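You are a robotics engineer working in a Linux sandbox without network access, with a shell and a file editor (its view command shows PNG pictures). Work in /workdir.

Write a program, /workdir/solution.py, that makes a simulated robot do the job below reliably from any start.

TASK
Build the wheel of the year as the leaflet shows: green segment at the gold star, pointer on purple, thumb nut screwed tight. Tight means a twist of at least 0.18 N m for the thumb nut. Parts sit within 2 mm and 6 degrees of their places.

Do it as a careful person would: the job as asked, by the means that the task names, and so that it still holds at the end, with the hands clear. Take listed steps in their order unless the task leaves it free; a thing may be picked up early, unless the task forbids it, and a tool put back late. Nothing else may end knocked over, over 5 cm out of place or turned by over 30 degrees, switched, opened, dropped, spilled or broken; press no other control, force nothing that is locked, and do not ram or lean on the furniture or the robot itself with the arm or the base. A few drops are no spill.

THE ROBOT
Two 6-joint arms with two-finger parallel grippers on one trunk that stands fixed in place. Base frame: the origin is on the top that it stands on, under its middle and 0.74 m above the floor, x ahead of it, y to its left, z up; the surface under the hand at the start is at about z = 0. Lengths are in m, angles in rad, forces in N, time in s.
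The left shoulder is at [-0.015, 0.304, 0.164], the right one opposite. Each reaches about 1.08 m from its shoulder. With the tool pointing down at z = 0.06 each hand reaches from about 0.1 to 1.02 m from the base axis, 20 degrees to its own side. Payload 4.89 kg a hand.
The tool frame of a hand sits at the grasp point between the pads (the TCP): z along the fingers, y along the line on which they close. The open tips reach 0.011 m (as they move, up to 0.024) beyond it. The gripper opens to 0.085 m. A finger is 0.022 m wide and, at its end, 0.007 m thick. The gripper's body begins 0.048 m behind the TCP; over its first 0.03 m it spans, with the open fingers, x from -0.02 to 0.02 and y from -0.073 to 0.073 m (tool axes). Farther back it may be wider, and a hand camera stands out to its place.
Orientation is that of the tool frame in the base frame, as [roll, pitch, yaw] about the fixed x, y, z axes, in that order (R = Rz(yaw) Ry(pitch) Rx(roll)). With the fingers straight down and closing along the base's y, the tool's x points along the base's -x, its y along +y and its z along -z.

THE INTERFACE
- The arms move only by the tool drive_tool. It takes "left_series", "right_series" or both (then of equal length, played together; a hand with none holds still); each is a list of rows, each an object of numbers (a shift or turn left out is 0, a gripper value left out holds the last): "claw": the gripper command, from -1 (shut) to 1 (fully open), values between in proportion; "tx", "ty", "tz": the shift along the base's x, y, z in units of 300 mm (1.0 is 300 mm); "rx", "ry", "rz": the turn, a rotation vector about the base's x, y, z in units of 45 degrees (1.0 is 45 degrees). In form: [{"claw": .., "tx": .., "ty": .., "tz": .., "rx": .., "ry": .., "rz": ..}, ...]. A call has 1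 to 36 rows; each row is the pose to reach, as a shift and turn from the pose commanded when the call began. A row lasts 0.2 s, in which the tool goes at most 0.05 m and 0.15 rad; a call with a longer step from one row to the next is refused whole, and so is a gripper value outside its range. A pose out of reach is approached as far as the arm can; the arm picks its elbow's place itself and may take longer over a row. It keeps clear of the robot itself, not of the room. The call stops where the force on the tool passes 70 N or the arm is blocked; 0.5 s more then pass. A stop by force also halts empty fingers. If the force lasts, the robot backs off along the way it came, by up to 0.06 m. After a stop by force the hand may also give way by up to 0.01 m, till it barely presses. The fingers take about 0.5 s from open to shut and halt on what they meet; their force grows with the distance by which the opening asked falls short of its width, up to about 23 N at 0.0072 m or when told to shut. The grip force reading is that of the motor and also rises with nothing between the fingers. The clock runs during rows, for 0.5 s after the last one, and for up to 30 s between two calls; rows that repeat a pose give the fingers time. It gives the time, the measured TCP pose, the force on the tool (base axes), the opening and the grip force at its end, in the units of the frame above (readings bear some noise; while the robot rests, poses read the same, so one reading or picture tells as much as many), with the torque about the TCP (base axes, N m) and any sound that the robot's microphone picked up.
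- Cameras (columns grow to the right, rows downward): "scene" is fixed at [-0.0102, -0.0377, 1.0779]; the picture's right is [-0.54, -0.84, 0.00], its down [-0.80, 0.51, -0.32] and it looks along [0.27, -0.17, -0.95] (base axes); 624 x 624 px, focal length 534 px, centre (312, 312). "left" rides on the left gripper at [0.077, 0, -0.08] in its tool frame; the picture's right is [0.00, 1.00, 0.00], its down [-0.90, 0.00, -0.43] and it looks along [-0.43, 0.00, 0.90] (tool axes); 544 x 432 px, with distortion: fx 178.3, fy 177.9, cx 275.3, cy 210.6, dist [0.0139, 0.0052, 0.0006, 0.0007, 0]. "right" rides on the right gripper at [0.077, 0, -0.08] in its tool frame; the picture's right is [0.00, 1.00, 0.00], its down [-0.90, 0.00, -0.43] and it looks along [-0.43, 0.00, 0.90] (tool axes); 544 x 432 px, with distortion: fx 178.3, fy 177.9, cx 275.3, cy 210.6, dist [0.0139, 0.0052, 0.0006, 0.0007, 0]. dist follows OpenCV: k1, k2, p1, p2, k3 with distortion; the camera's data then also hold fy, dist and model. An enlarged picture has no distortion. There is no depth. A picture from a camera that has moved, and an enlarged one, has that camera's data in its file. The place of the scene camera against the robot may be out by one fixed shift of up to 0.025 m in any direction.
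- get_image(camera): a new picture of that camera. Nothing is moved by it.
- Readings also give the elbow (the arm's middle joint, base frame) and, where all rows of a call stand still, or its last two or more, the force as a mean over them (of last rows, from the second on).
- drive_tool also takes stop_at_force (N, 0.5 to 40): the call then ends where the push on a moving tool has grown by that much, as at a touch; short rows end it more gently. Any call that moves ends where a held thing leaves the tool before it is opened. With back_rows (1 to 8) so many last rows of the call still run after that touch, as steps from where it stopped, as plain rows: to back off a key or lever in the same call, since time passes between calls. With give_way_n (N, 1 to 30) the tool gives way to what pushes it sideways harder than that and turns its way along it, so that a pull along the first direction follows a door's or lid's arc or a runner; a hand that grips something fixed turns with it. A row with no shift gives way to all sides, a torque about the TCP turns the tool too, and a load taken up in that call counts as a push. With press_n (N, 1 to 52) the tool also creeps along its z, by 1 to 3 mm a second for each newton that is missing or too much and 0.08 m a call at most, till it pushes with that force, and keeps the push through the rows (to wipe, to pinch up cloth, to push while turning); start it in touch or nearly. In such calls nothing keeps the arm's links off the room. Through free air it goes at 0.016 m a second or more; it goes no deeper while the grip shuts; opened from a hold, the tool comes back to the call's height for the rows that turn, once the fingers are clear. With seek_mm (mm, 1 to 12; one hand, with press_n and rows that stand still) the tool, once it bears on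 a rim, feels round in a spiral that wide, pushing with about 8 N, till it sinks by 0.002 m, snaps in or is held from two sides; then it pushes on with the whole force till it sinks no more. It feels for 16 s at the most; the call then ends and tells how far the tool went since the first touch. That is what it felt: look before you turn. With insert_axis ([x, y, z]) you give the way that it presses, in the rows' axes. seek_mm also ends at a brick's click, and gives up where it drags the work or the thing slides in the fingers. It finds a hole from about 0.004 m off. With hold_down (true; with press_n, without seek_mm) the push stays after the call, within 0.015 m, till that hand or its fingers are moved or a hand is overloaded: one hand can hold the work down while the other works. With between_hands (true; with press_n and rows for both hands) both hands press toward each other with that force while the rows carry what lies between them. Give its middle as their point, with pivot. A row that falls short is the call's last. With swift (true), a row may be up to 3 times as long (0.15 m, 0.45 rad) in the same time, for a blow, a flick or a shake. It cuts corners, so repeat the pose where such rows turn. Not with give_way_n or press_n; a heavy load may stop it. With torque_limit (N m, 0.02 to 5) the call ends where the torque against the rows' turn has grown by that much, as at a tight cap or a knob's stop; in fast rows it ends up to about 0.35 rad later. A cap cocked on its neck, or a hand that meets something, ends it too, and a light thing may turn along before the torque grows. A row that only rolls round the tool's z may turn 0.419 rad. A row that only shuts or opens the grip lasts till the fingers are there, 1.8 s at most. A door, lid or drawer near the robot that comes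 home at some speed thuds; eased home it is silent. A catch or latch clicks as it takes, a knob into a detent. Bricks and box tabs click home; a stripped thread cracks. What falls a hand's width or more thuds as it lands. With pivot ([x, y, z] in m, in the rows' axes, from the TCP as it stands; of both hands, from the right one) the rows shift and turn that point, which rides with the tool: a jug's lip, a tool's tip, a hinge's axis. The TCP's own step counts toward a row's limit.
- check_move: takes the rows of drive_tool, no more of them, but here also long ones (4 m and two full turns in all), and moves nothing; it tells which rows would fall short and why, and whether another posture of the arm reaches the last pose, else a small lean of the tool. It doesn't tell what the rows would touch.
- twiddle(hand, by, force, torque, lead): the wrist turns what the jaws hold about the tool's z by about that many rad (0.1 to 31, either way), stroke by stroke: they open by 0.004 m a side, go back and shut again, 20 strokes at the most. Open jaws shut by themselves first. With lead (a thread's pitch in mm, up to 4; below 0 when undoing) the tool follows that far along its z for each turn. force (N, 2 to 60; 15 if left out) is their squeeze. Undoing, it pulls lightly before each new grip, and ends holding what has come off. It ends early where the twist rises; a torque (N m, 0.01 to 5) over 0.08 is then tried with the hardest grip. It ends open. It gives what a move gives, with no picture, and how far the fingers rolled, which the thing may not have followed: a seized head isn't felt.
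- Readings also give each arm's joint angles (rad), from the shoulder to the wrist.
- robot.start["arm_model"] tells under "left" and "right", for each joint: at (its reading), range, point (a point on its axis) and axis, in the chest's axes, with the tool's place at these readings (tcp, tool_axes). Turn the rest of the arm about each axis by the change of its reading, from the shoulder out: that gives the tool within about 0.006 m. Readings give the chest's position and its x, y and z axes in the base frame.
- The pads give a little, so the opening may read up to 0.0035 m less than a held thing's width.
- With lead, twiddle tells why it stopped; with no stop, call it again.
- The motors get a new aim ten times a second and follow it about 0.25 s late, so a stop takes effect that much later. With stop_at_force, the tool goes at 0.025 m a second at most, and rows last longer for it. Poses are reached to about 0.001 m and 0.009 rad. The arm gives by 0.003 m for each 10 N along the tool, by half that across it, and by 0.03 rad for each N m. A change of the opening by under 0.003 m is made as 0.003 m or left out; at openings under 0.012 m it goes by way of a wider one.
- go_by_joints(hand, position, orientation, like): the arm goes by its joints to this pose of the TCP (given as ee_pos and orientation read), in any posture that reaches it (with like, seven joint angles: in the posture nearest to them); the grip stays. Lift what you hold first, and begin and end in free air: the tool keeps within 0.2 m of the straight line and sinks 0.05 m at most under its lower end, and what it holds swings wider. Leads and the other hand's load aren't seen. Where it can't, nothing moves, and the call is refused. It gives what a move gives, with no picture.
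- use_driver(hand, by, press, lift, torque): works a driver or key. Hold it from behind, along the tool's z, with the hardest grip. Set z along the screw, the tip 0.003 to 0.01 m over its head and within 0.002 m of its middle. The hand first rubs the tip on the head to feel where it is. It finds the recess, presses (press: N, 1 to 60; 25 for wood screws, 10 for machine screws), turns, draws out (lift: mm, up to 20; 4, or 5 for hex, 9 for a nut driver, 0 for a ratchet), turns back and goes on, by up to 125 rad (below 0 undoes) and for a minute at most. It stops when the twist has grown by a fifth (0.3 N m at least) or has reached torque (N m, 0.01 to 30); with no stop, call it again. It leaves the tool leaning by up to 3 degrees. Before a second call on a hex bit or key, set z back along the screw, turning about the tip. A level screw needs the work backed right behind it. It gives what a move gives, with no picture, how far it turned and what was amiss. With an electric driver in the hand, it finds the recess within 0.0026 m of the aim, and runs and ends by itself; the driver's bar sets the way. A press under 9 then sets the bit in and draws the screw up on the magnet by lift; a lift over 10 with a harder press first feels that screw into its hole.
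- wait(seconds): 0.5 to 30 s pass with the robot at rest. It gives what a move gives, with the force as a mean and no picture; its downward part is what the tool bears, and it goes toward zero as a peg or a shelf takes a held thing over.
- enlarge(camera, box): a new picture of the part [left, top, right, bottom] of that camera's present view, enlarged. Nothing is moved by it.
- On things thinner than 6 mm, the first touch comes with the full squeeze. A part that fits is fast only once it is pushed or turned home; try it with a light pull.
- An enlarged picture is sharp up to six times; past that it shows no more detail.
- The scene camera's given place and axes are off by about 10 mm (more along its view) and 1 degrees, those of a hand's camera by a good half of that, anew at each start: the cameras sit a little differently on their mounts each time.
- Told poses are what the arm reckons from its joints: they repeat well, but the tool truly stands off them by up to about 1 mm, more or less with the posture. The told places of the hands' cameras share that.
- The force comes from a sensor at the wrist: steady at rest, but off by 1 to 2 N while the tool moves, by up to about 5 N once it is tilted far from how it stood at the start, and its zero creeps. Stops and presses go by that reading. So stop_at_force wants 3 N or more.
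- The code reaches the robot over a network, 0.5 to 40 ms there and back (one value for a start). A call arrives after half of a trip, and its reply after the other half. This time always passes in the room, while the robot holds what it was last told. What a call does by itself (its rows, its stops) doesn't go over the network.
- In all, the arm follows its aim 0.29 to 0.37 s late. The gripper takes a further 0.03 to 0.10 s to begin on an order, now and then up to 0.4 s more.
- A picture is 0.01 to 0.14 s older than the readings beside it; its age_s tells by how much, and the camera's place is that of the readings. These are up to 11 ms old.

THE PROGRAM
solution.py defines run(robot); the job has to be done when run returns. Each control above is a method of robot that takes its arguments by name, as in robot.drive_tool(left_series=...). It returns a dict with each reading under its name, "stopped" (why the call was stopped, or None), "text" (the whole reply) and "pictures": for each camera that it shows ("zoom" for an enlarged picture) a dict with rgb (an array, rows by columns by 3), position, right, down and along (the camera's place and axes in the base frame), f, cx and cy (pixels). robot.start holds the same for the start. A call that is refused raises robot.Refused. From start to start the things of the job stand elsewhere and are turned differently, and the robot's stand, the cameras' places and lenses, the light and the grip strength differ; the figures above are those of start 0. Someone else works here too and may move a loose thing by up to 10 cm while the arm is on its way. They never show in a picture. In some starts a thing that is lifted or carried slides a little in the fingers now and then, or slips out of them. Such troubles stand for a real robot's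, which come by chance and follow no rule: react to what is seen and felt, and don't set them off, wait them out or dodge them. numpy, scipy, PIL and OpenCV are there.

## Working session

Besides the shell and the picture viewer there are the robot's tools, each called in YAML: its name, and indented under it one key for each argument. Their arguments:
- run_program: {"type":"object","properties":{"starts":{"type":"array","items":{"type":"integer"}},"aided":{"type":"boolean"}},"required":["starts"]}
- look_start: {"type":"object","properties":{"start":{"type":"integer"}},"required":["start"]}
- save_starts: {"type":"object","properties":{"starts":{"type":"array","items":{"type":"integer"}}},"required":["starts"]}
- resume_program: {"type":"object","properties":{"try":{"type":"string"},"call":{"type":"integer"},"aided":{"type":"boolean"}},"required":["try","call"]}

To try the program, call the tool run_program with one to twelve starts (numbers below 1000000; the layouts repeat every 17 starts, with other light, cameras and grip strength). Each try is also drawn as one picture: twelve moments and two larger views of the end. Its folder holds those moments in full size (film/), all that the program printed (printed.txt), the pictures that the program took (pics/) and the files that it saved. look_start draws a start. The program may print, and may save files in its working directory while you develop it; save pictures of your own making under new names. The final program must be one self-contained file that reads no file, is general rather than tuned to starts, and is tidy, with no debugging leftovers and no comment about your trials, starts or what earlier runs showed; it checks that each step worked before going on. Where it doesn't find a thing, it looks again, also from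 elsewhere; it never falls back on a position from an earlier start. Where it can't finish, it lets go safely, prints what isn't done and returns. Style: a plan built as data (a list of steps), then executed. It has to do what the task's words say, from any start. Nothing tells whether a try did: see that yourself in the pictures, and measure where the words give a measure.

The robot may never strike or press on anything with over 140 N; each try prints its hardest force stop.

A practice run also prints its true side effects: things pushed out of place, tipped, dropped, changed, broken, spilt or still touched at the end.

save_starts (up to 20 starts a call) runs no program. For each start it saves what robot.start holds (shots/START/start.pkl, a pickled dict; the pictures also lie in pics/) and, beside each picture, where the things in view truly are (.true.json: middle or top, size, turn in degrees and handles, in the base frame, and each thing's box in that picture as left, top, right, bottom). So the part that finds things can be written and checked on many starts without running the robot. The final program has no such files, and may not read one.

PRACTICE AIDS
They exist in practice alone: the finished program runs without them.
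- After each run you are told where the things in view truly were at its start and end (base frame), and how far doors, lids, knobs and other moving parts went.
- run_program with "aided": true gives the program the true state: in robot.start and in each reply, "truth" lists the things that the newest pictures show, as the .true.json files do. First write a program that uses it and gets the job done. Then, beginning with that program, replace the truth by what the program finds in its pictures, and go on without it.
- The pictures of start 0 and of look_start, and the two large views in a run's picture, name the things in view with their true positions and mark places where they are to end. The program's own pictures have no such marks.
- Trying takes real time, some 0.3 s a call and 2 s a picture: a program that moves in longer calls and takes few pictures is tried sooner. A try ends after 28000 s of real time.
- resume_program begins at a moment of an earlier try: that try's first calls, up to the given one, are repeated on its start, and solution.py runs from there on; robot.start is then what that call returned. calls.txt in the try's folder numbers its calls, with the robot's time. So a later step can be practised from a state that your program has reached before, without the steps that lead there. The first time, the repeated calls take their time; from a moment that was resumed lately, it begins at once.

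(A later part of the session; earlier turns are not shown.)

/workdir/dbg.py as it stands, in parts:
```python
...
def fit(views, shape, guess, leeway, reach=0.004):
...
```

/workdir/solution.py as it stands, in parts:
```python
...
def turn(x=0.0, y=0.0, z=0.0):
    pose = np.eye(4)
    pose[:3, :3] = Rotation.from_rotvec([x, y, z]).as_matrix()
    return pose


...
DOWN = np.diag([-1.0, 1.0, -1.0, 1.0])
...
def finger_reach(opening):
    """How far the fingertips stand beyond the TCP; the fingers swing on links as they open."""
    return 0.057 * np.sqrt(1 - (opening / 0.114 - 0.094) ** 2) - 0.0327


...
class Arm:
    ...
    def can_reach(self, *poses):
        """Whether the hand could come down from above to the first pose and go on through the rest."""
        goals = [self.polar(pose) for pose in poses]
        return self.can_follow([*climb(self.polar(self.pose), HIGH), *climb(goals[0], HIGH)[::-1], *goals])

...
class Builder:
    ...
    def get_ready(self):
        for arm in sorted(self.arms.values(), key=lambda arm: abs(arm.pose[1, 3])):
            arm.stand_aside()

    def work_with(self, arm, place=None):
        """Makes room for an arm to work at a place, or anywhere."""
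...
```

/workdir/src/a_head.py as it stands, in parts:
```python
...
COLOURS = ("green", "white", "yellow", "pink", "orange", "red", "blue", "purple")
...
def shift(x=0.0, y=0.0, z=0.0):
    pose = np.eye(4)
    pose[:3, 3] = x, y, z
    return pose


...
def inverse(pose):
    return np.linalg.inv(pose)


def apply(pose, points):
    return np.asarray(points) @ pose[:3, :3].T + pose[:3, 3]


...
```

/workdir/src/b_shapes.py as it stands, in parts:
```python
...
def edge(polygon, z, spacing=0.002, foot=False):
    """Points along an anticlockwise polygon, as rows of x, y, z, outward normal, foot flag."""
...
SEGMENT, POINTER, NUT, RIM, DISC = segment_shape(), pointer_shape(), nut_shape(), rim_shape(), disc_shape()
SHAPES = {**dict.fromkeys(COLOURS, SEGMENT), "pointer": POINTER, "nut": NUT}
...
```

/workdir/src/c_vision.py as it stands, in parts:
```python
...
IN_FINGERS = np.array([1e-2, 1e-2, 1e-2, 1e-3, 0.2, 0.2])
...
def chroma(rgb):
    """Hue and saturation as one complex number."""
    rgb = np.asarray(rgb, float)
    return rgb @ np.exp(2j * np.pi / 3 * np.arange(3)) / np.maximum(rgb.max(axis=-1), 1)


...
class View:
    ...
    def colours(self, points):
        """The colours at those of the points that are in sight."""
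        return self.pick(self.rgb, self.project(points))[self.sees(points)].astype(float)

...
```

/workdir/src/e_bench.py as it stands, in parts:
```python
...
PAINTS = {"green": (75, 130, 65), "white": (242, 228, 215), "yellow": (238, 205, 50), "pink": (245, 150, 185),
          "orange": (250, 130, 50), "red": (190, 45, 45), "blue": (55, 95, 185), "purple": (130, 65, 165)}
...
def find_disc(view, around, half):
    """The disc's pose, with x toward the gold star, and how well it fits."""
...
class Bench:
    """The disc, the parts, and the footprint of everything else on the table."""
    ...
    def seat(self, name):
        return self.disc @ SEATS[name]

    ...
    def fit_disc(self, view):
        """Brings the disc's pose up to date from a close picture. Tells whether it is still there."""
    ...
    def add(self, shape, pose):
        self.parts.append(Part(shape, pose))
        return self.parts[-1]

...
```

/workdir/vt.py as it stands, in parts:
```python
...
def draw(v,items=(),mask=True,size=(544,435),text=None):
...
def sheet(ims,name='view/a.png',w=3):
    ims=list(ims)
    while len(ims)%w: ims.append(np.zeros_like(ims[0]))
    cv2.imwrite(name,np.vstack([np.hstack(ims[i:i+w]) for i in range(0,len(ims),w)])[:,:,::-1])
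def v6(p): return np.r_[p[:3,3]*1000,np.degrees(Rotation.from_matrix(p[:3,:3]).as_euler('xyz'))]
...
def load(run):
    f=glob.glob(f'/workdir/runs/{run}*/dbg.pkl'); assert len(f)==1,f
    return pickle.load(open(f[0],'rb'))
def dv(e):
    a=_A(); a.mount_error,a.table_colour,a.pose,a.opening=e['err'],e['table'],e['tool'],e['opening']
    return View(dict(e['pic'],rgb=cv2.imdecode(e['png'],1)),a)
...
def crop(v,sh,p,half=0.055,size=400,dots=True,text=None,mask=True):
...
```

```bash
cd /workdir && awk '/== mount blue/{n++} n==1' runs/011_start37/log.txt | cut -c1-260 | head -50
```

```text
 271.4 == mount blue real 465
 271.4 == plan_grip blue real 465
 279.1 drive l park/work_with 35 [-117.6, 233.2, 359.8] w 0.0623 F [0.3, -0.4, 0.4] j6 0.005  
 281.8 drive l park/work_with 10 [-389.2, 401.6, 360.0] w 0.0623 F [0.1, -0.1, -0.2] j6 0.0  
 287.1 drive r unpark/work_with 23 [284.3, -137.4, 359.5] w 0.0621 F [-0.5, 0.6, -0.6] j6 -0.005  
 287.1   check: right hand would fall short: row 19, 20, 21, 22 (row 19: the arm would meet the other arm; short by 0.029 m and 0.0 rad; no clear posture reaches the last pose from here)
 287.1   check: right hand would fall short: row 22, 23, 24, 25 (row 22: the arm would meet the other arm; short by 0.028 m and 0.0 rad; no clear posture reaches the last pose from here)
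 287.1   check: right hand would fall short: row 23, 24, 25 (row 23: the arm would meet the robot's body; short by 0.005 m and 0.0 rad; no clear posture reaches the last pose from here)
 287.1   check: right hand would fall short: row 24, 25, 26 (row 24: the arm would meet the robot's body; short by 0.004 m and 0.0 rad; no clear posture reaches the last pose from here)
 287.1   check: right hand would fall short: row 24, 25, 26 (row 24: the arm would meet the robot's body; short by 0.005 m and 0.0 rad; no clear posture reaches the last pose from here)
 287.1   check: right hand would fall short: row 13, 14, 15, 16, 17, 18, 19, 20, 21, 22 (row 13: the arm would meet the other arm; short by 0.023 m and 0.035 rad; no clear posture reaches the last pose from here)
 287.1   check: right hand would fall short: row 12, 13, 14, 15, 16, 17, 18, 19, 20, 21, 22 (row 12: joint 3 at its end (1 is at the shoulder); short by 0.043 m and 0.087 rad; no clear posture reaches the last pose f
 287.1   check: right hand would fall short: row 11, 12, 13, 14, 15, 16, 17, 18, 19, 20, 21, 22 (row 11: joint 3 at its end (1 is at the shoulder); short by 0.039 m and 0.087 rad; no clear posture reaches the last po
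 289.7 drive r stand_aside/work_with 9 [388.2, -386.7, 360.4] w 0.0621 F [0.0, 0.6, 0.1] j6 -0.002  
 295.0 drive l unpark/work_with 23 [284.3, 138.2, 360.1] w 0.0623 F [-0.8, 0.0, 0.1] j6 -0.002  
 295.0   check: left hand would fall short: row 21, 22, 23, 24, 25, 26, 27, 28, 29, 30, 31 (row 21: the arm would meet the robot's body; short by 0.008 m and 0.035 rad; no clear posture reaches the last pose from her
 295.0   check: left hand would fall short: row 22, 23, 24, 25, 26, 27, 28, 29 (row 22: the arm would meet the robot's body; short by 0.007 m and 0.035 rad; no clear posture reaches the last pose from here)
 295.0   check: left hand would fall short: row 25, 26, 27, 28 (row 25: the arm would meet the robot's body; short by 0.012 m and 0.14 rad; no clear posture reaches the last pose from here)
 295.0   check: left hand would fall short: row 28, 29 (row 28: the arm would meet the robot's body; short by 0.005 m and 0.0 rad; no clear posture reaches the last pose from here)
 295.0   check: left hand would fall short: row 28, 29 (row 28: the arm would meet the robot's body; short by 0.006 m and 0.0 rad; no clear posture reaches the last pose from here)
 295.0   check: left hand would fall short: row 17, 18, 19, 20, 21, 22, 23, 24, 25, 26, 27, 28, 29, 30 (row 17: the arm would meet the robot's body; short by 0.015 m and 0.035 rad; no clear posture reaches the last p
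 295.0   check: left hand would fall short: row 15, 16, 17, 18, 19, 20, 21, 22, 23, 24, 25, 26, 27, 28, 29, 30 (row 15: the arm would meet the robot's body; short by 0.01 m and 0.017 rad; no clear posture reaches the
 295.0   check: left hand would fall short: row 15, 16, 17, 18, 19, 20, 21, 22, 23, 24, 25, 26, 27, 28, 29, 30 (row 15: the arm would meet the robot's body; short by 0.004 m and 0.0 rad; no clear posture reaches the 
 295.0 !! plan_grip Setback('neither arm reaches the blue part')
 295.0 !! mount Setback('neither arm reaches the blue part')
```

```bash
cd /workdir && grep -h "grip " runs/011_start*/log.txt | cut -c1-140 | head -50; cat > t8.py <<'E'
from vt import *
ims=[]
for run,xy in (('011_start43',(0.147,-0.161)),('011_start22',(0.167,0.105))):
    L=load(run)['log']
    for i,e in enumerate(L[:32]):
        for nm,g,p,q in e['fits']:
            if nm=='SEGMENT' and q>0.6 and np.hypot(*(p[:2,3]-xy))<0.01:
                v=dv(e); face=v.colours(apply(p,np.c_[0.7*SEGMENT.outline,np.full(15,0.016)]))
                print(run,i,e['tag'],np.median(face,0),chroma(np.median(face,0)))
                ims.append(crop(v,SEGMENT,p,size=250,dots=False,text=f'{run[4:]} {i}')); break
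sheet(ims,w=5)
E
python3 t8.py
```

```text
  77.9 == plan_grip green real 124
  91.6    grip left [0.0, 0.0, 23.0, 0.0, 0.0, 0.0] part [242.2, -300.8, -0.0, 0.0, -0.0, -81.8] (-0.27+0.4j)
 110.7 == plan_grip white real 178
 110.7    grip left [0.0, 0.0, 23.0, 0.0, 0.0, 0.0] part [168.0, 104.1, 0.0, -0.0, -0.0, -105.6] (-0+0j)
 114.9 == plan_grip white real 184
 114.9    grip left [0.0, 0.0, 23.0, 0.0, 0.0, 180.0] part [284.9, 219.1, 0.0, 0.0, -0.0, 9.5] (0.05+0.01j)
 143.3 == plan_grip white real 236
 143.3    grip left [0.0, 0.0, 23.0, 0.0, 0.0, 0.0] part [285.2, 220.3, -0.1, -0.0, -0.0, 8.6] (0.08+0.05j)
 170.3 == plan_grip yellow real 287
 180.9    grip right [-6.4, 0.0, 25.7, 0.0, 30.0, 180.0] part [234.7, -527.8, 0.0, -0.0, 0.0, 82.2] (0.43+0.5j)
 199.2 == plan_grip yellow real 331
 199.2    grip right [-6.4, 0.0, 25.7, 0.0, 30.0, 180.0] part [242.4, -521.6, 0.0, 0.0, 0.0, 83.6] (0.43+0.5j)
 210.2 == plan_grip yellow real 353
 210.2    grip right [-3.3, 0.0, 25.1, 0.0, 15.0, 180.0] part [215.1, -605.4, 0.0, 0.0, 0.0, 76.8] (0.53+0.54j)
 233.9 == plan_grip pink real 401
 237.4    grip left [0.0, 0.0, 23.0, 0.0, 0.0, 180.0] part [167.1, 104.9, -0.0, -0.0, -0.0, -105.5] (0.37-0.1j)
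 257.9 == plan_grip orange real 444
 257.9    grip left [0.0, 0.0, 23.0, 0.0, 0.0, 180.0] part [298.1, 145.9, 0.0, 0.0, 0.0, 177.8] (0.49+0.24j)
 275.1 == plan_grip red real 480
 287.1    grip left [0.0, 0.0, 23.0, 0.0, 0.0, 0.0] part [210.2, -401.5, -0.0, 0.0, 0.0, -122.0] (0.77-0.01j)
 310.5 == plan_grip blue real 539
 325.3    grip right [0.0, 0.0, 23.0, 0.0, 0.0, 0.0] part [123.0, 228.6, -0.0, -0.0, 0.0, 112.8] (-0.3-0.32j)
 347.4 == plan_grip purple real 599
 347.4    grip right [0.0, 0.0, 23.0, 0.0, 0.0, 0.0] part [421.0, -314.2, 0.0, 0.0, -0.0, -74.6] (0.06-0.48j)
 365.8 == plan_grip pointer real 634
 375.1    grip left [0.0, 0.0, 25.1, 0.0, 0.0, 0.0] part [442.7, 146.5, 0.0, 0.0, -0.0, -65.3] (0.13+0j)
 396.6 == plan_grip nut real 690
 401.7    grip right [0.0, 0.0, 25.7, 0.0, 0.0, 0.0] part [386.7, -413.6, -0.0, -0.0, -0.0, 0.0] (0.55+0.42j)
  77.9 == plan_grip green real 125
  91.6    grip left [0.0, 0.0, 23.0, 0.0, 0.0, 0.0] part [84.5, -174.0, -0.0, 0.0, -0.0, -53.1] (0.02+0.07j)
 110.8 == plan_grip white real 179
 110.8    grip left [0.0, 0.0, 23.0, 0.0, 0.0, 180.0] part [245.4, 212.2, 0.0, 0.0, 0.0, -121.6] 0j
 135.7 == plan_grip yellow real 224
 146.4    grip right [0.0, 0.0, 23.0, 0.0, 0.0, 180.0] part [347.1, -438.6, -0.0, -0.0, -0.0, -168.4] (0.5+0.52j)
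 165.0 == plan_grip pink real 269
 168.6    grip left [0.0, 0.0, 23.0, 0.0, 0.0, 180.0] part [122.2, 102.1, -0.0, 0.0, -0.0, -79.0] (-0+0j)
 188.5 == plan_grip orange real 310
 188.5    grip left [0.0, 0.0, 23.0, 0.0, 0.0, 180.0] part [334.7, 99.5, 0.0, 0.0, -0.0, -87.3] (0.54+0.28j)
 212.2 == plan_grip red real 357
 230.3    grip right [6.4, 0.0, 25.7, 0.0, 30.0, 0.0] part [202.2, -440.6, -0.0, -0.0, 0.0, -1.2] (0.75-0j)
 253.8 == plan_grip blue real 429
 264.8    grip right [0.0, 0.0, 23.0, 0.0, 0.0, 0.0] part [128.2, 217.8, -0.0, -0.0, 0.0, 11.6] (-0.36-0.35j)
 277.7 == plan_grip blue real 465
 277.7    grip right [0.0, 0.0, 23.0, 0.0, 0.0, 180.0] part [64.6, 167.7, 0.0, 0.0, 0.0, 2.7] (-0.27-0.28j)
 299.5 == plan_grip purple real 508
 316.1    grip left [0.0, 0.0, 23.0, 0.0, 0.0, 0.0] part [242.3, -290.7, -0.0, 0.0, -0.0, -74.9] (0.07-0.49j)
 334.6 == plan_grip pointer real 561
 334.6    grip left [0.0, 0.0, 25.1, 0.0, 0.0, 0.0] part [412.8, 123.5, 0.0, 0.0, -0.0, -42.2] (0.09-0.02j)
 352.3 == plan_grip nut real 594
 362.7    grip right [0.0, 0.0, 25.7, 0.0, 0.0, 0.0] part [386.4, -315.8, -0.0, 0.0, -0.0, 0.0] (0.55+0.4j)
011_start43 11 look_both_ways [ 77. 154.  92.] (-0.29870129870129875+0.34865957814698206j)
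011_start43 15 look_both_ways [253. 254. 253.] (-0.0019685039370080926+0.003409548833797372j)
011_start43 16 look_both_ways [242. 251. 251.] (-0.0358565737051795+3.7154874130881734e-16j)
011_start43 22 look_both_ways [ 76. 142.  86.] (-0.26760563380281693+0.3415311451544268j)
011_start43 24 look_both_ways [ 90. 153. 104.] (-0.2516339869281047+0.27735454108129104j)
011_start43 28 check_place [49. 98. 58.] (-0.29591836734693877+0.3534797566467099j)
011_start43 29 check_place [35. 79. 43.] (-0.3291139240506329+0.394644487800504j)
011_start22 6 look_both_ways [255.  237.  253.5] (0.03823529411764684-0.05603693789193397j)
011_start22 17 look_both_ways [242. 200. 217.] (0.13842975206611552-0.06083649530717097j)
011_start22 20 look_both_ways [255. 255. 255.] (-2.2117384176846256e-16+2.9605947323337506e-16j)
011_start22 21 look_both_ways [255. 255. 255.] (-2.2117384176846256e-16+2.9605947323337506e-16j)
011_start22 27 check_place [215. 131. 156.] (0.3325581395348835-0.10070062834702752j)
011_start22 28 check_place [166.  94. 114.] (0.3734939759036143-0.10434041009451042j)
```

View /workdir/view/a.png

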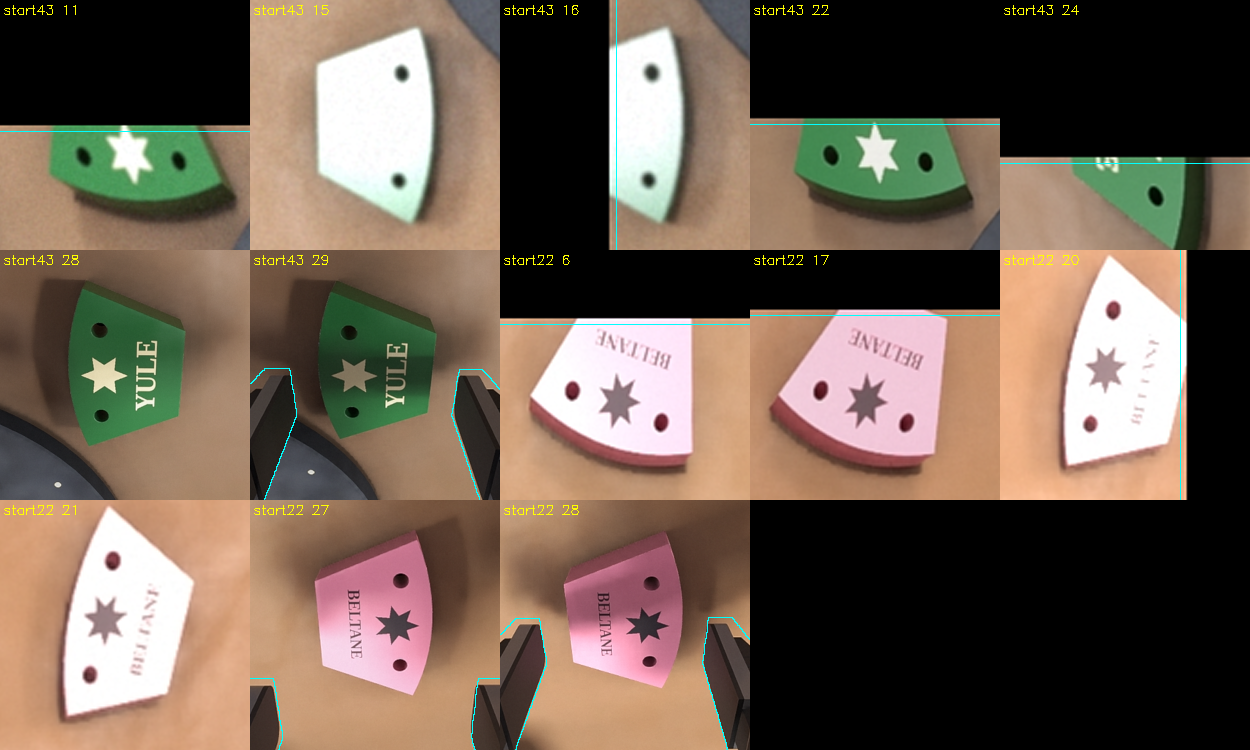

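```bash
cd /workdir && cat > t9.py <<'E'
from vt import *
import sys
NM=dict(zip('yule imbolc ostara beltane litha lammas mabon samhain'.split(),COLOURS))
ring=np.vstack([np.c_[k*SEGMENT.outline[[0,1]].mean(0)*0+k*edge(SEGMENT.outline,0,0.004)[:,:2]] for k in (0.85,0.7)])
ring=np.c_[ring,np.full(len(ring),0.016)]
res={}
for f in sorted(glob.glob('runs/01*/dbg.pkl')):
    L=pickle.load(open(f,'rb'))['log']
    for i,e in enumerate(L):
        if e['tag']!='check_place': continue
        for nm,g,p,q in e['fits']:
            if nm=='SEGMENT' and q>0.6:
                tr=[(np.hypot(*(np.array(t['middle'][:2])-p[:2,3])),k) for k,t in e['truth'].items() if 'segment' in k]
                d,k=min(tr)
                if d>0.01: continue
                v=dv(e); face=v.colours(apply(p,ring)); c=chroma(face)
                top=c[np.argsort(-abs(c))[:len(c)//3]]
                res.setdefault(NM[k.split()[0]],[]).append((chroma(np.median(face,0)),np.median(top.real)+1j*np.median(top.imag),e['table']))
import matplotlib; matplotlib.use('Agg'); import matplotlib.pyplot as plt
fig,ax=plt.subplots(1,2,figsize=(13,6.5))
for k,r in res.items():
    r=np.array(r)
    for j in (0,1):
        ax[j].scatter(r[:,j].real,r[:,j].imag,c=k if k!='white' else 'grey',s=14); p=chroma(PAINTS[k]); ax[j].plot(p.real,p.imag,'k+'); ax[j].set_aspect(1); ax[j].grid(True)
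    print(k,len(r),np.round(r[:,1].mean(),2),np.round(chroma(PAINTS[k]),2),abs(r[:,1]-r[:,1].mean()).max().round(2))
plt.tight_layout(); plt.savefig('view/a.png',dpi=75)
E
python3 t9.py
```

```text
Traceback (most recent call last):
  File "/workdir/t9.py", line 13, in <module>
    tr=[(np.hypot(*(np.array(t['middle'][:2])-p[:2,3])),k) for k,t in e['truth'].items() if 'segment' in k]
                             ~^^^^^^^^^^
KeyError: 'middle'
```

```bash
cd /workdir && python3 -c "
from vt import *
e=load('011_start22')['log'][30]
for k,t in list(e['truth'].items())[:3]: print(t)
"
```

```text
{'name': 'slate disc', 'centre': [0.335, -0.105, 0.027], 'size': [0.25, 0.25, 0.054], 'yaw': -87.0, 'tilt': 0, 'foot_top_z': [0.0, 0.054]}
{'name': 'yule segment', 'centre': [0.412, -0.1, 0.024], 'size': [0.077, 0.05, 0.016], 'yaw': -87.0, 'tilt': 0, 'foot_top_z': [0.016, 0.032]}
{'name': 'imbolc segment', 'centre': [0.285, 0.22, 0.008], 'size': [0.077, 0.05, 0.016], 'yaw': 8.0, 'tilt': 0, 'foot_top_z': [0.0, 0.016]}
```

```bash
cd /workdir && sed -i "s/t\['middle'\]/t['centre']/" t9.py && python3 t9.py
```

```text
Traceback (most recent call last):
  File "/workdir/t9.py", line 19, in <module>
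    import matplotlib; matplotlib.use('Agg'); import matplotlib.pyplot as plt
    ^^^^^^^^^^^^^^^^^
ModuleNotFoundError: No module named 'matplotlib'
```

```bash
cd /workdir && sed -i '/^import matplotlib/,$d' t9.py && cat >> t9.py <<'E'
for k,r in res.items():
    r=np.array(r); p=chroma(PAINTS[k])
    print(k,len(r),'paint',np.round(p,2),'median',np.round(r[:,0].mean(),2),abs(r[:,0]-r[:,0].mean()).max().round(2),'top third',np.round(r[:,1].mean(),2),abs(r[:,1]-r[:,1].mean()).max().round(2), 'margin',min(min(abs(c-chroma(PAINTS[o])) for o in COLOURS if o!=k)-abs(c-p) for c in r[:,1]).round(2))
E
python3 t9.py
```

```text
green 10 paint (-0.17+0.43j) median (-0.27+0.37j) 0.09 top third (-0.3+0.4j) 0.03 margin 0.37
white 12 paint (0.08+0.05j) median (0.04+0.03j) 0.05 top third (0.06+0.03j) 0.08 margin 0.22
yellow 13 paint (0.46+0.56j) median (0.44+0.5j) 0.1 top third (0.49+0.54j) 0.08 margin 0.15
pink 12 paint (0.32-0.12j) median (0.29-0.11j) 0.13 top third (0.32-0.12j) 0.12 margin 0.08
orange 10 paint (0.64+0.28j) median (0.64+0.27j) 0.12 top third (0.67+0.27j) 0.05 margin 0.22
red 10 paint (0.76+0j) median (0.76-0.02j) 0.04 top third (0.8-0.02j) 0.03 margin 0.29
blue 11 paint (-0.46-0.42j) median (-0.42-0.41j) 0.14 top third (-0.46-0.43j) 0.08 margin 0.42
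purple 8 paint (0.09-0.52j) median (0.04-0.49j) 0.07 top third (0.05-0.52j) 0.07 margin 0.37
```

```bash
cd /workdir && cat > t10.py <<'E'
from vt import *
L=load('011_start22')['log']
e=L[31]; v=dv(e)
g=e['fits'][0][1]
out=[]
t=time.time()
for dz in (0,-0.005,-0.01,-0.015):
  for dx in (-0.008,0,0.008):
    p,q=fit([v],SEGMENT,g@shift(dx,0,dz),IN_FINGERS,0.006); out.append((q,p)); print(dz,dx,round(q,2),v6(inverse(g)@p))
print(time.time()-t)
q,p=max(out,key=lambda r:r[0])
sheet([draw(v,[(SEGMENT,g)],size=(640,520)),draw(v,[(SEGMENT,p)],size=(640,520))],w=2)
print([t for k,t in e['truth'].items() if 'imbolc' in k])
E
python3 t10.py
```

```text
0 -0.008 0.3 [-2.16 -0.24  2.65 -0.   -4.6   0.19]
0 0 0.43 [ 0.43 -1.65 -2.28  0.11  4.75  2.76]
0 0.008 0.5 [ 6.83 -1.88 -1.91 -0.03  3.94 -0.84]
-0.005 -0.008 0.3 [-8.66 -0.77 -5.37 -0.07 -1.1   6.6 ]
-0.005 0 0.98 [ 0.17 -0.15 -5.98  0.01  0.7   0.08]
-0.005 0.008 0.53 [ 6.73 -1.86 -2.   -0.03  3.99 -0.83]
-0.01 -0.008 0.98 [ 0.18 -0.16 -5.96  0.01  0.67  0.08]
-0.01 0 0.98 [ 0.18 -0.16 -5.96  0.01  0.68  0.08]
-0.01 0.008 0.31 [ 5.49  0.62 -9.1   0.   -0.03 -6.02]
-0.015 -0.008 0.98 [ 0.19 -0.16 -5.95  0.01  0.66  0.07]
-0.015 0 0.31 [  4.14   1.12 -10.88  -0.07   1.45  -5.73]
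-0.015 0.008 0.37 [  7.56  -0.65 -13.23   0.07  -6.51  -1.27]
0.11155533790588379
[{'name': 'imbolc segment', 'centre': [0.392, -0.156, 0.039], 'size': [0.077, 0.05, 0.016], 'yaw': -132.0, 'tilt': 0, 'foot_top_z': [0.031, 0.047]}]
```

View /workdir/view/a.png

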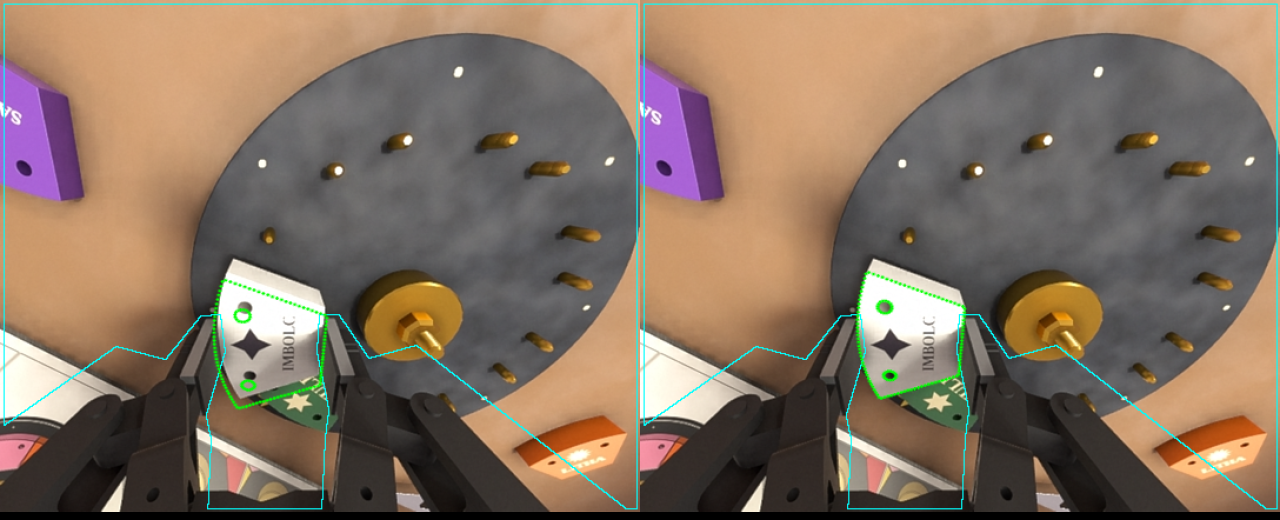

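```bash
cd /workdir && for s in 43 37 34 22; do echo "== $s"; grep -E "== mount|lower_home|line_up/|is_seated|!!" runs/011_start$s/log.txt | awk '/== mount/{printf "\n%s: ",$4} /lower_home/{gsub(/[\[\],]/,""); printf "low(z=%s) ",$8} /line_up\//{printf "adj "} /is_seated/{gsub(/[\[\],]/,""); if(n[$1]++==0) printf "seat(%s d=%s,%s) ",$5,$13,$14} /!!/{printf "!! "}'; echo; done
python3 - <<'E'
import json,glob,numpy as np
for s in range(17):
    th={}
    for f in glob.glob(f'/workdir/shots/{s}/pics/*.true.json'):
        j=json.load(open(f)); 
        for t in (j if isinstance(j,list) else j.get('things',[])): th[t['name']]=t
    for n,t in th.items():
        if 'segment' in n:
            c=np.array(t.get('centre',t.get('middle'))[:2]); d=[np.hypot(*(c-(0.06,y))) for y in (0.42,-0.42)]
            if min(d)<0.21 or np.hypot(*c)<0.19: print(s,n[:7],c,t.get('yaw'),np.round(d,3),round(np.hypot(*c),3))
E
```

```text
== 43
!! 
green: low(z=39.4) seat(q=1.00 d=-0.3,0.1) 
white: low(z=48.7) low(z=39.4) seat(q=0.99 d=-0.1,0.1) 
yellow: adj low(z=39.4) seat(q=1.00 d=0.1,-0.3) 
pink: low(z=39.1) seat(q=1.00 d=-0.1,0.4) 
orange: adj low(z=38.9) seat(q=0.96 d=-0.2,-0.2) 
red: adj low(z=39.5) seat(q=0.91 d=-0.0,0.3) 
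blue: adj low(z=39.4) seat(q=0.92 d=-0.1,0.2) 
purple: adj low(z=54.5) low(z=38.9) seat(q=0.92 d=0.5,-0.1) 
pointer: adj low(z=65.4) low(z=65.1) low(z=58.4) seat(q=0.92 d=-0.4,-0.1) 
nut: low(z=76.5) seat(q=0.92 d=-0.2,-0.1) seat(q=0.69 d=0.2,-1.7) 
== 37

green: low(z=39.7) seat(q=1.00 d=0.0,0.1) 
white: adj low(z=48.7) low(z=55.2) low(z=39.5) seat(q=0.99 d=-0.2,0.1) 
yellow: adj low(z=38.6) seat(q=0.85 d=0.8,-0.1) 
pink: low(z=39.2) seat(q=0.91 d=-0.3,0.3) 
orange: adj low(z=48.2) low(z=54.9) low(z=39.1) seat(q=1.00 d=0.3,0.4) 
red: low(z=39.1) seat(q=0.99 d=-0.1,0.2) 
blue: !! !! 
blue: !! !! 
blue: !! !! 
blue: !! !! 
== 34

green: low(z=39.9) seat(q=0.94 d=-0.4,0.1) 
white: low(z=48.2) low(z=39.2) seat(q=0.99 d=0.2,-0.0) 
yellow: low(z=39.1) seat(q=1.00 d=0.0,0.2) 
pink: low(z=39.5) seat(q=1.00 d=0.5,0.1) 
orange: adj low(z=39.3) seat(q=0.95 d=-0.3,0.1) 
red: low(z=42.5) seat(q=0.98 d=0.2,0.1) 
blue: !! 
blue: low(z=39.2) seat(q=0.99 d=-0.5,0.2) 
purple: low(z=39.5) seat(q=0.90 d=-0.3,-0.4) 
pointer: adj low(z=58.4) seat(q=1.00 d=-0.9,-0.1) 
nut: low(z=76.4) seat(q=0.86 d=0.3,-0.0) seat(q=0.86 d=0.4,-1.3) 
== 22

green: adj low(z=38.8) seat(q=0.99 d=-0.4,0.5) 
white: !! 
white: !! 
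white: adj low(z=51.2) low(z=41.7) seat(q=0.92 d=0.4,0.1) 
yellow: !! 
yellow: !! 
yellow: low(z=50.1) low(z=40.7) seat(q=1.00 d=0.2,0.6) 
pink: low(z=39.8) seat(q=1.00 d=-0.1,0.3) 
orange: low(z=39.5) seat(q=1.00 d=-0.0,0.2) 
red: adj low(z=38.9) seat(q=0.92 d=-0.4,0.1) 
blue: low(z=49.4) low(z=39.1) seat(q=0.92 d=-0.2,-0.3) 
purple: low(z=39.3) seat(q=0.92 d=-0.5,0.2) 
pointer: adj low(z=63.4) low(z=58.1) seat(q=0.99 d=-0.6,0.2) 
nut: adj low(z=76.3) seat(q=0.88 d=-0.3,0.1) seat(q=0.98 d=0.1,-1.8) 
0 beltane [0.123 0.101] -79.0 [0.325 0.525] 0.159
0 lammas  [ 0.203 -0.441] -1.0 [0.873 0.145] 0.485
1 mabon s [0.233 0.327] 6.0 [0.196 0.767] 0.402
2 beltane [0.142 0.122] -103.0 [0.309 0.548] 0.187
2 lammas  [ 0.235 -0.453] 106.0 [0.89  0.178] 0.51
3 beltane [0.085 0.235] 2.0 [0.187 0.655] 0.25
3 mabon s [0.171 0.355] 94.0 [0.129 0.783] 0.394
4 lammas  [ 0.242 -0.373] -44.0 [0.814 0.188] 0.445
5 ostara  [ 0.233 -0.527] 82.0 [0.963 0.203] 0.576
5 lammas  [ 0.208 -0.401] -122.0 [0.834 0.149] 0.452
5 mabon s [0.122 0.229] 113.0 [0.201 0.652] 0.259
6 lammas  [ 0.133 -0.291] -68.0 [0.715 0.148] 0.32
6 mabon s [0.213 0.389] 20.0 [0.156 0.823] 0.443
7 lammas  [ 0.177 -0.338] 30.0 [0.767 0.143] 0.382
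7 mabon s [0.139 0.298] 6.0 [0.145 0.722] 0.329
8 yule se [ 0.104 -0.155] -108.0 [0.577 0.269] 0.187
8 lammas  [ 0.151 -0.31 ] -78.0 [0.736 0.143] 0.345
8 mabon s [0.191 0.43 ] -11.0 [0.131 0.86 ] 0.471
9 lammas  [ 0.167 -0.278] -123.0 [0.706 0.178] 0.324
9 mabon s [0.116 0.277] 57.0 [0.154 0.699] 0.3
10 yule se [ 0.047 -0.107] -74.0 [0.527 0.313] 0.117
10 mabon s [0.015 0.156] 153.0 [0.268 0.578] 0.157
11 yule se [ 0.035 -0.115] 3.0 [0.536 0.306] 0.12
11 mabon s [0.173 0.364] 17.0 [0.126 0.792] 0.403
13 beltane [0.074 0.135] 173.0 [0.285 0.555] 0.154
13 lammas  [ 0.248 -0.401] 54.0 [0.842 0.189] 0.471
13 mabon s [0.019 0.284] -138.0 [0.142 0.705] 0.285
15 yule se [ 0.148 -0.235] -88.0 [0.661 0.205] 0.278
15 lammas  [ 0.019 -0.29 ] 173.0 [0.711 0.136] 0.291
15 mabon s [0.027 0.292] -25.0 [0.132 0.713] 0.293
16 lammas  [ 0.217 -0.444] -100.0 [0.878 0.159] 0.494
16 mabon s [0.231 0.333] 47.0 [0.192 0.772] 0.405
```

```bash
cd /workdir && cat src/[a-z]_*.py > solution.py && cat >> solution.py <<'E'

def gp(width, spin, lean, side=0.0):
    pad_height = 0.0022 + 0.008 * np.cos(lean) + 0.011 * abs(np.sin(lean))
    return turn(z=spin) @ shift(z=pad_height) @ turn(y=lean) @ turn(x=side) @ DOWN @ shift(z=0.008 - finger_reach(width))
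def run(robot):
    import time
    b = Builder(robot); b.get_ready()
    F = open("log.txt", "w")
    hard = {"right": [(0.171,0.355,94),(0.191,0.43,-11),(0.173,0.364,17),(0.139,0.298,6),(0.027,0.292,-25),(0.019,0.284,-138),(0.213,0.389,20),(0.015,0.156,153),(0.17,0.47,100),(0.14,0.53,40),(0.10,0.31,20)],
            "left": [(0.019,-0.29,173),(0.151,-0.31,-78),(0.177,-0.338,30),(0.133,-0.291,-68),(0.217,-0.444,-100),(0.235,-0.453,106),(0.035,-0.115,3),(0.047,-0.107,-74),(0.171,-0.355,86)]}
    clasps = [(np.eye(4), 0.05)] + [(shift(-s*0.0056, 0.004) @ turn(z=s*np.radians(67.67)), 0.0711) for s in (1,-1)]
    for side in ("right", "left"):
        arm = b.arms[side]; b.work_with(arm)
        for x, y, yaw in hard[side]:
            P = shift(x, y) @ turn(z=np.radians(yaw)); t = time.time()
            line = f"{side} {x} {y} {yaw}: "
            for c, w in clasps:
                for spin in (0, np.pi):
                    for lean in np.radians([-30, 0, 15, 30, 42]):
                        g = P @ c @ gp(w, spin, lean)
                        line += "O" if arm.can_reach(shift(z=0.065) @ g, g) else "."
                    line += " "
                line += "| "
            print(line, round(time.time() - t), file=F, flush=True)
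E
```

```text
(no output)
```

run_program:
  starts: [37]
  aided: true

```text
start 37: the program ran to its end; ended at 31 s after 605 calls; force stops 0; side effects: none; picture: runs/012_start37/film.png
truly, at the start (base frame, m): slate disc middle [0.27, 0.055, 0.027], turned -93.0 degrees; yule segment middle [0.223, -0.154, 0.008], turned 68.0 degrees; imbolc segment middle [0.376, 0.364, 0.008], turned -130.0 degrees; ostara segment middle [0.312, -0.263, 0.008], turned 38.0 degrees; litha segment middle [0.332, 0.248, 0.008], turned -93.0 degrees; lammas segment middle [0.022, -0.193, 0.008], turned 30.0 degrees; mabon segment middle [0.171, 0.355, 0.008], turned 94.0 degrees; samhain segment middle [0.387, -0.159, 0.008], turned -80.0 degrees; pointer middle [0.483, 0.283, 0.005], turned -39.0 degrees; thumb nut middle [0.42, -0.262, 0.009], turned -60.0 degrees; leaflet middle [0.629, -0.018, 0.133], turned -106.0 degrees; glitter jar middle [0.51, -0.5, 0.026], turned -90.0 degrees
truly, at the end (base frame, m): slate disc middle [0.27, 0.055, 0.027], turned -93.0 degrees; yule segment middle [0.223, -0.154, 0.008], turned 68.0 degrees; imbolc segment middle [0.376, 0.364, 0.008], turned -130.0 degrees; ostara segment middle [0.312, -0.263, 0.008], turned 38.0 degrees; litha segment middle [0.332, 0.248, 0.008], turned -93.0 degrees; lammas segment middle [0.022, -0.193, 0.008], turned 30.0 degrees; mabon segment middle [0.171, 0.355, 0.008], turned 94.0 degrees; samhain segment middle [0.387, -0.159, 0.008], turned -80.0 degrees; pointer middle [0.483, 0.283, 0.005], turned -39.0 degrees; thumb nut middle [0.42, -0.262, 0.009], turned -60.0 degrees
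```

```bash
cd /workdir && cat runs/012_start37/log.txt
```

```text
right 0.171 0.355 94: ..... ..... | O.... ...OO | ..... ..... |  18
right 0.191 0.43 -11: ...OO O.... | ..... ..... | ..... ..... |  18
right 0.173 0.364 17: ..... ..... | ..... ..... | ...OO O.... |  17
right 0.139 0.298 6: ..... ..... | O.... ..... | ..OOO OO... |  15
right 0.027 0.292 -25: ..... ..... | ..... ....O | ...O. O.... |  18
right 0.019 0.284 -138: ..OO. OO... | ..OOO OO... | ..... ..... |  18
right 0.213 0.389 20: .OO.. .OO.. | ..... ..... | .OOOO OO... |  15
right 0.015 0.156 153: O.OOO O.OOO | O.... ..OOO | ..OO. ..... |  14
right 0.17 0.47 100: ..... ..... | ..... ..... | ..... ..... |  19
right 0.14 0.53 40: ..... ..... | ..... ..... | ..... ..... |  21
right 0.1 0.31 20: ..... ..... | ..... ..... | ..... ..... |  18
left 0.019 -0.29 173: ..... ..... | ..... ..... | ...O. OO... |  16
left 0.151 -0.31 -78: ..... ....O | ....O ..... | OO... ...OO |  14
left 0.177 -0.338 30: ..OOO OO... | ..... ..... | ..... ..... |  16
left 0.133 -0.291 -68: O.... ..OOO | ...OO O.... | OO... ..OOO |  13
left 0.217 -0.444 -100: ..... ..... | ..... ..... | O.... ..OOO |  14
left 0.235 -0.453 106: ..... ..... | ..... ..... | ..OOO O.... |  13
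left 0.035 -0.115 3: ..OOO O.... | O.OO. O.OOO | ..OOO O.... |  10
left 0.047 -0.107 -74: .OOOO ..... | .OOOO OO... | .O.OO OOO.. |  10
left 0.171 -0.355 86: ..... ..... | ..... ..... | ...OO O.... |  15
```

```bash
cd /workdir && cat > t11.py <<'E'
from vt import *
UP=np.array([1e-4,1e-4,1e-2,1e-4,1e-4,1e-4])
for run in ('011_start43','011_start34','011_start22'):
    L=load(run)['log']
    disc=[p for e in L for nm,g,p,q in e['fits'] if nm=='DISC'][-1]
    for e in L[-3:]:
        v=dv(e); b=Bench(); b.disc=disc
        t=time.time(); fd=find_disc(v,shift(*disc[:2,3])@shift(0.03,0.03),0.1); t=time.time()-t
        for n in SHAPES:
            if n!='nut': b.add(SHAPES[n],b.seat(n)).mounted=True
        ok=b.fit_disc(v); v=dv(e)
        r=[fit([v],NUT,b.disc@shift(z=z),UP,0.002) for z in (0.043,0.046,0.049)]
        tr=e['truth']
        print(run,e['tag'],'find',round(fd[1],2),v6(fd[0]),round(t,1),ok,v6(b.disc)[[0,1,5]],[(round(p[2,3]*1000,1),round(q,2)) for p,q in r],tr['thumb nut']['foot_top_z'],tr['pointer']['foot_top_z'])
E
python3 t11.py
```

```text
011_start43 mount find 0.39 [ 268.38  -27.93   -0.01    0.2     0.55 -112.47] 0.1 True [269.06 -27.25  -5.58] [(np.float64(43.9), 0.2), (np.float64(49.4), 0.92), (np.float64(49.4), 0.92)] [0.049, 0.066] [0.033, 0.043]
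011_start43 check_place find 0.39 [ 268.31  -27.94    0.03    0.24    0.52 -112.48] 0.1 True [269.06 -27.26  -5.58] [(np.float64(44.2), 0.18), (np.float64(49.3), 0.91), (np.float64(49.3), 0.91)] [0.049, 0.066] [0.033, 0.043]
011_start43 inspect find 0.82 [267.7  -28.29   0.07   0.08  -0.08  -5.71] 0.2 True [267.77 -28.22  -5.71] [(np.float64(42.9), 0.89), (np.float64(42.9), 0.89), (np.float64(46.9), 0.61)] [0.043, 0.06] [0.033, 0.043]
011_start34 mount find 0.0 [308.17 -60.98   0.     0.     0.     0.  ] 0.1 True [278.17 -91.04  -4.07] [(np.float64(43.5), 0.33), (np.float64(49.9), 0.92), (np.float64(49.9), 0.92)] [0.049, 0.066] [0.033, 0.043]
011_start34 check_place find 0.0 [308.17 -60.98   0.     0.     0.     0.  ] 0.0 True [278.05 -91.03  -4.07] [(np.float64(41.8), 0.39), (np.float64(49.9), 0.92), (np.float64(49.9), 0.92)] [0.049, 0.066] [0.033, 0.043]
011_start34 inspect find 0.84 [277.19 -91.27   0.26  -0.07  -0.02  -4.11] 0.2 True [277.21 -91.32  -4.05] [(np.float64(43.6), 0.89), (np.float64(43.6), 0.89), (np.float64(43.6), 0.89)] [0.043, 0.06] [0.033, 0.043]
011_start22 mount find 0.0 [366.4  -75.24   0.     0.     0.     0.  ] 0.0 True [ 335.81 -105.19    3.04] [(np.float64(39.4), 0.26), (np.float64(49.3), 0.94), (np.float64(49.3), 0.94)] [0.049, 0.066] [0.033, 0.043]
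011_start22 check_place find 0.0 [366.4  -75.24   0.     0.     0.     0.  ] 0.0 True [ 335.78 -105.18    3.03] [(np.float64(41.5), 0.27), (np.float64(49.3), 0.92), (np.float64(49.3), 0.92)] [0.049, 0.066] [0.033, 0.043]
011_start22 inspect find 0.81 [ 334.93 -105.59   -0.21   -0.06   -0.12    3.22] 0.2 True [ 335.04 -105.64    3.26] [(np.float64(42.2), 0.91), (np.float64(42.2), 0.91), (np.float64(46.6), 0.52)] [0.043, 0.06] [0.033, 0.043]
```

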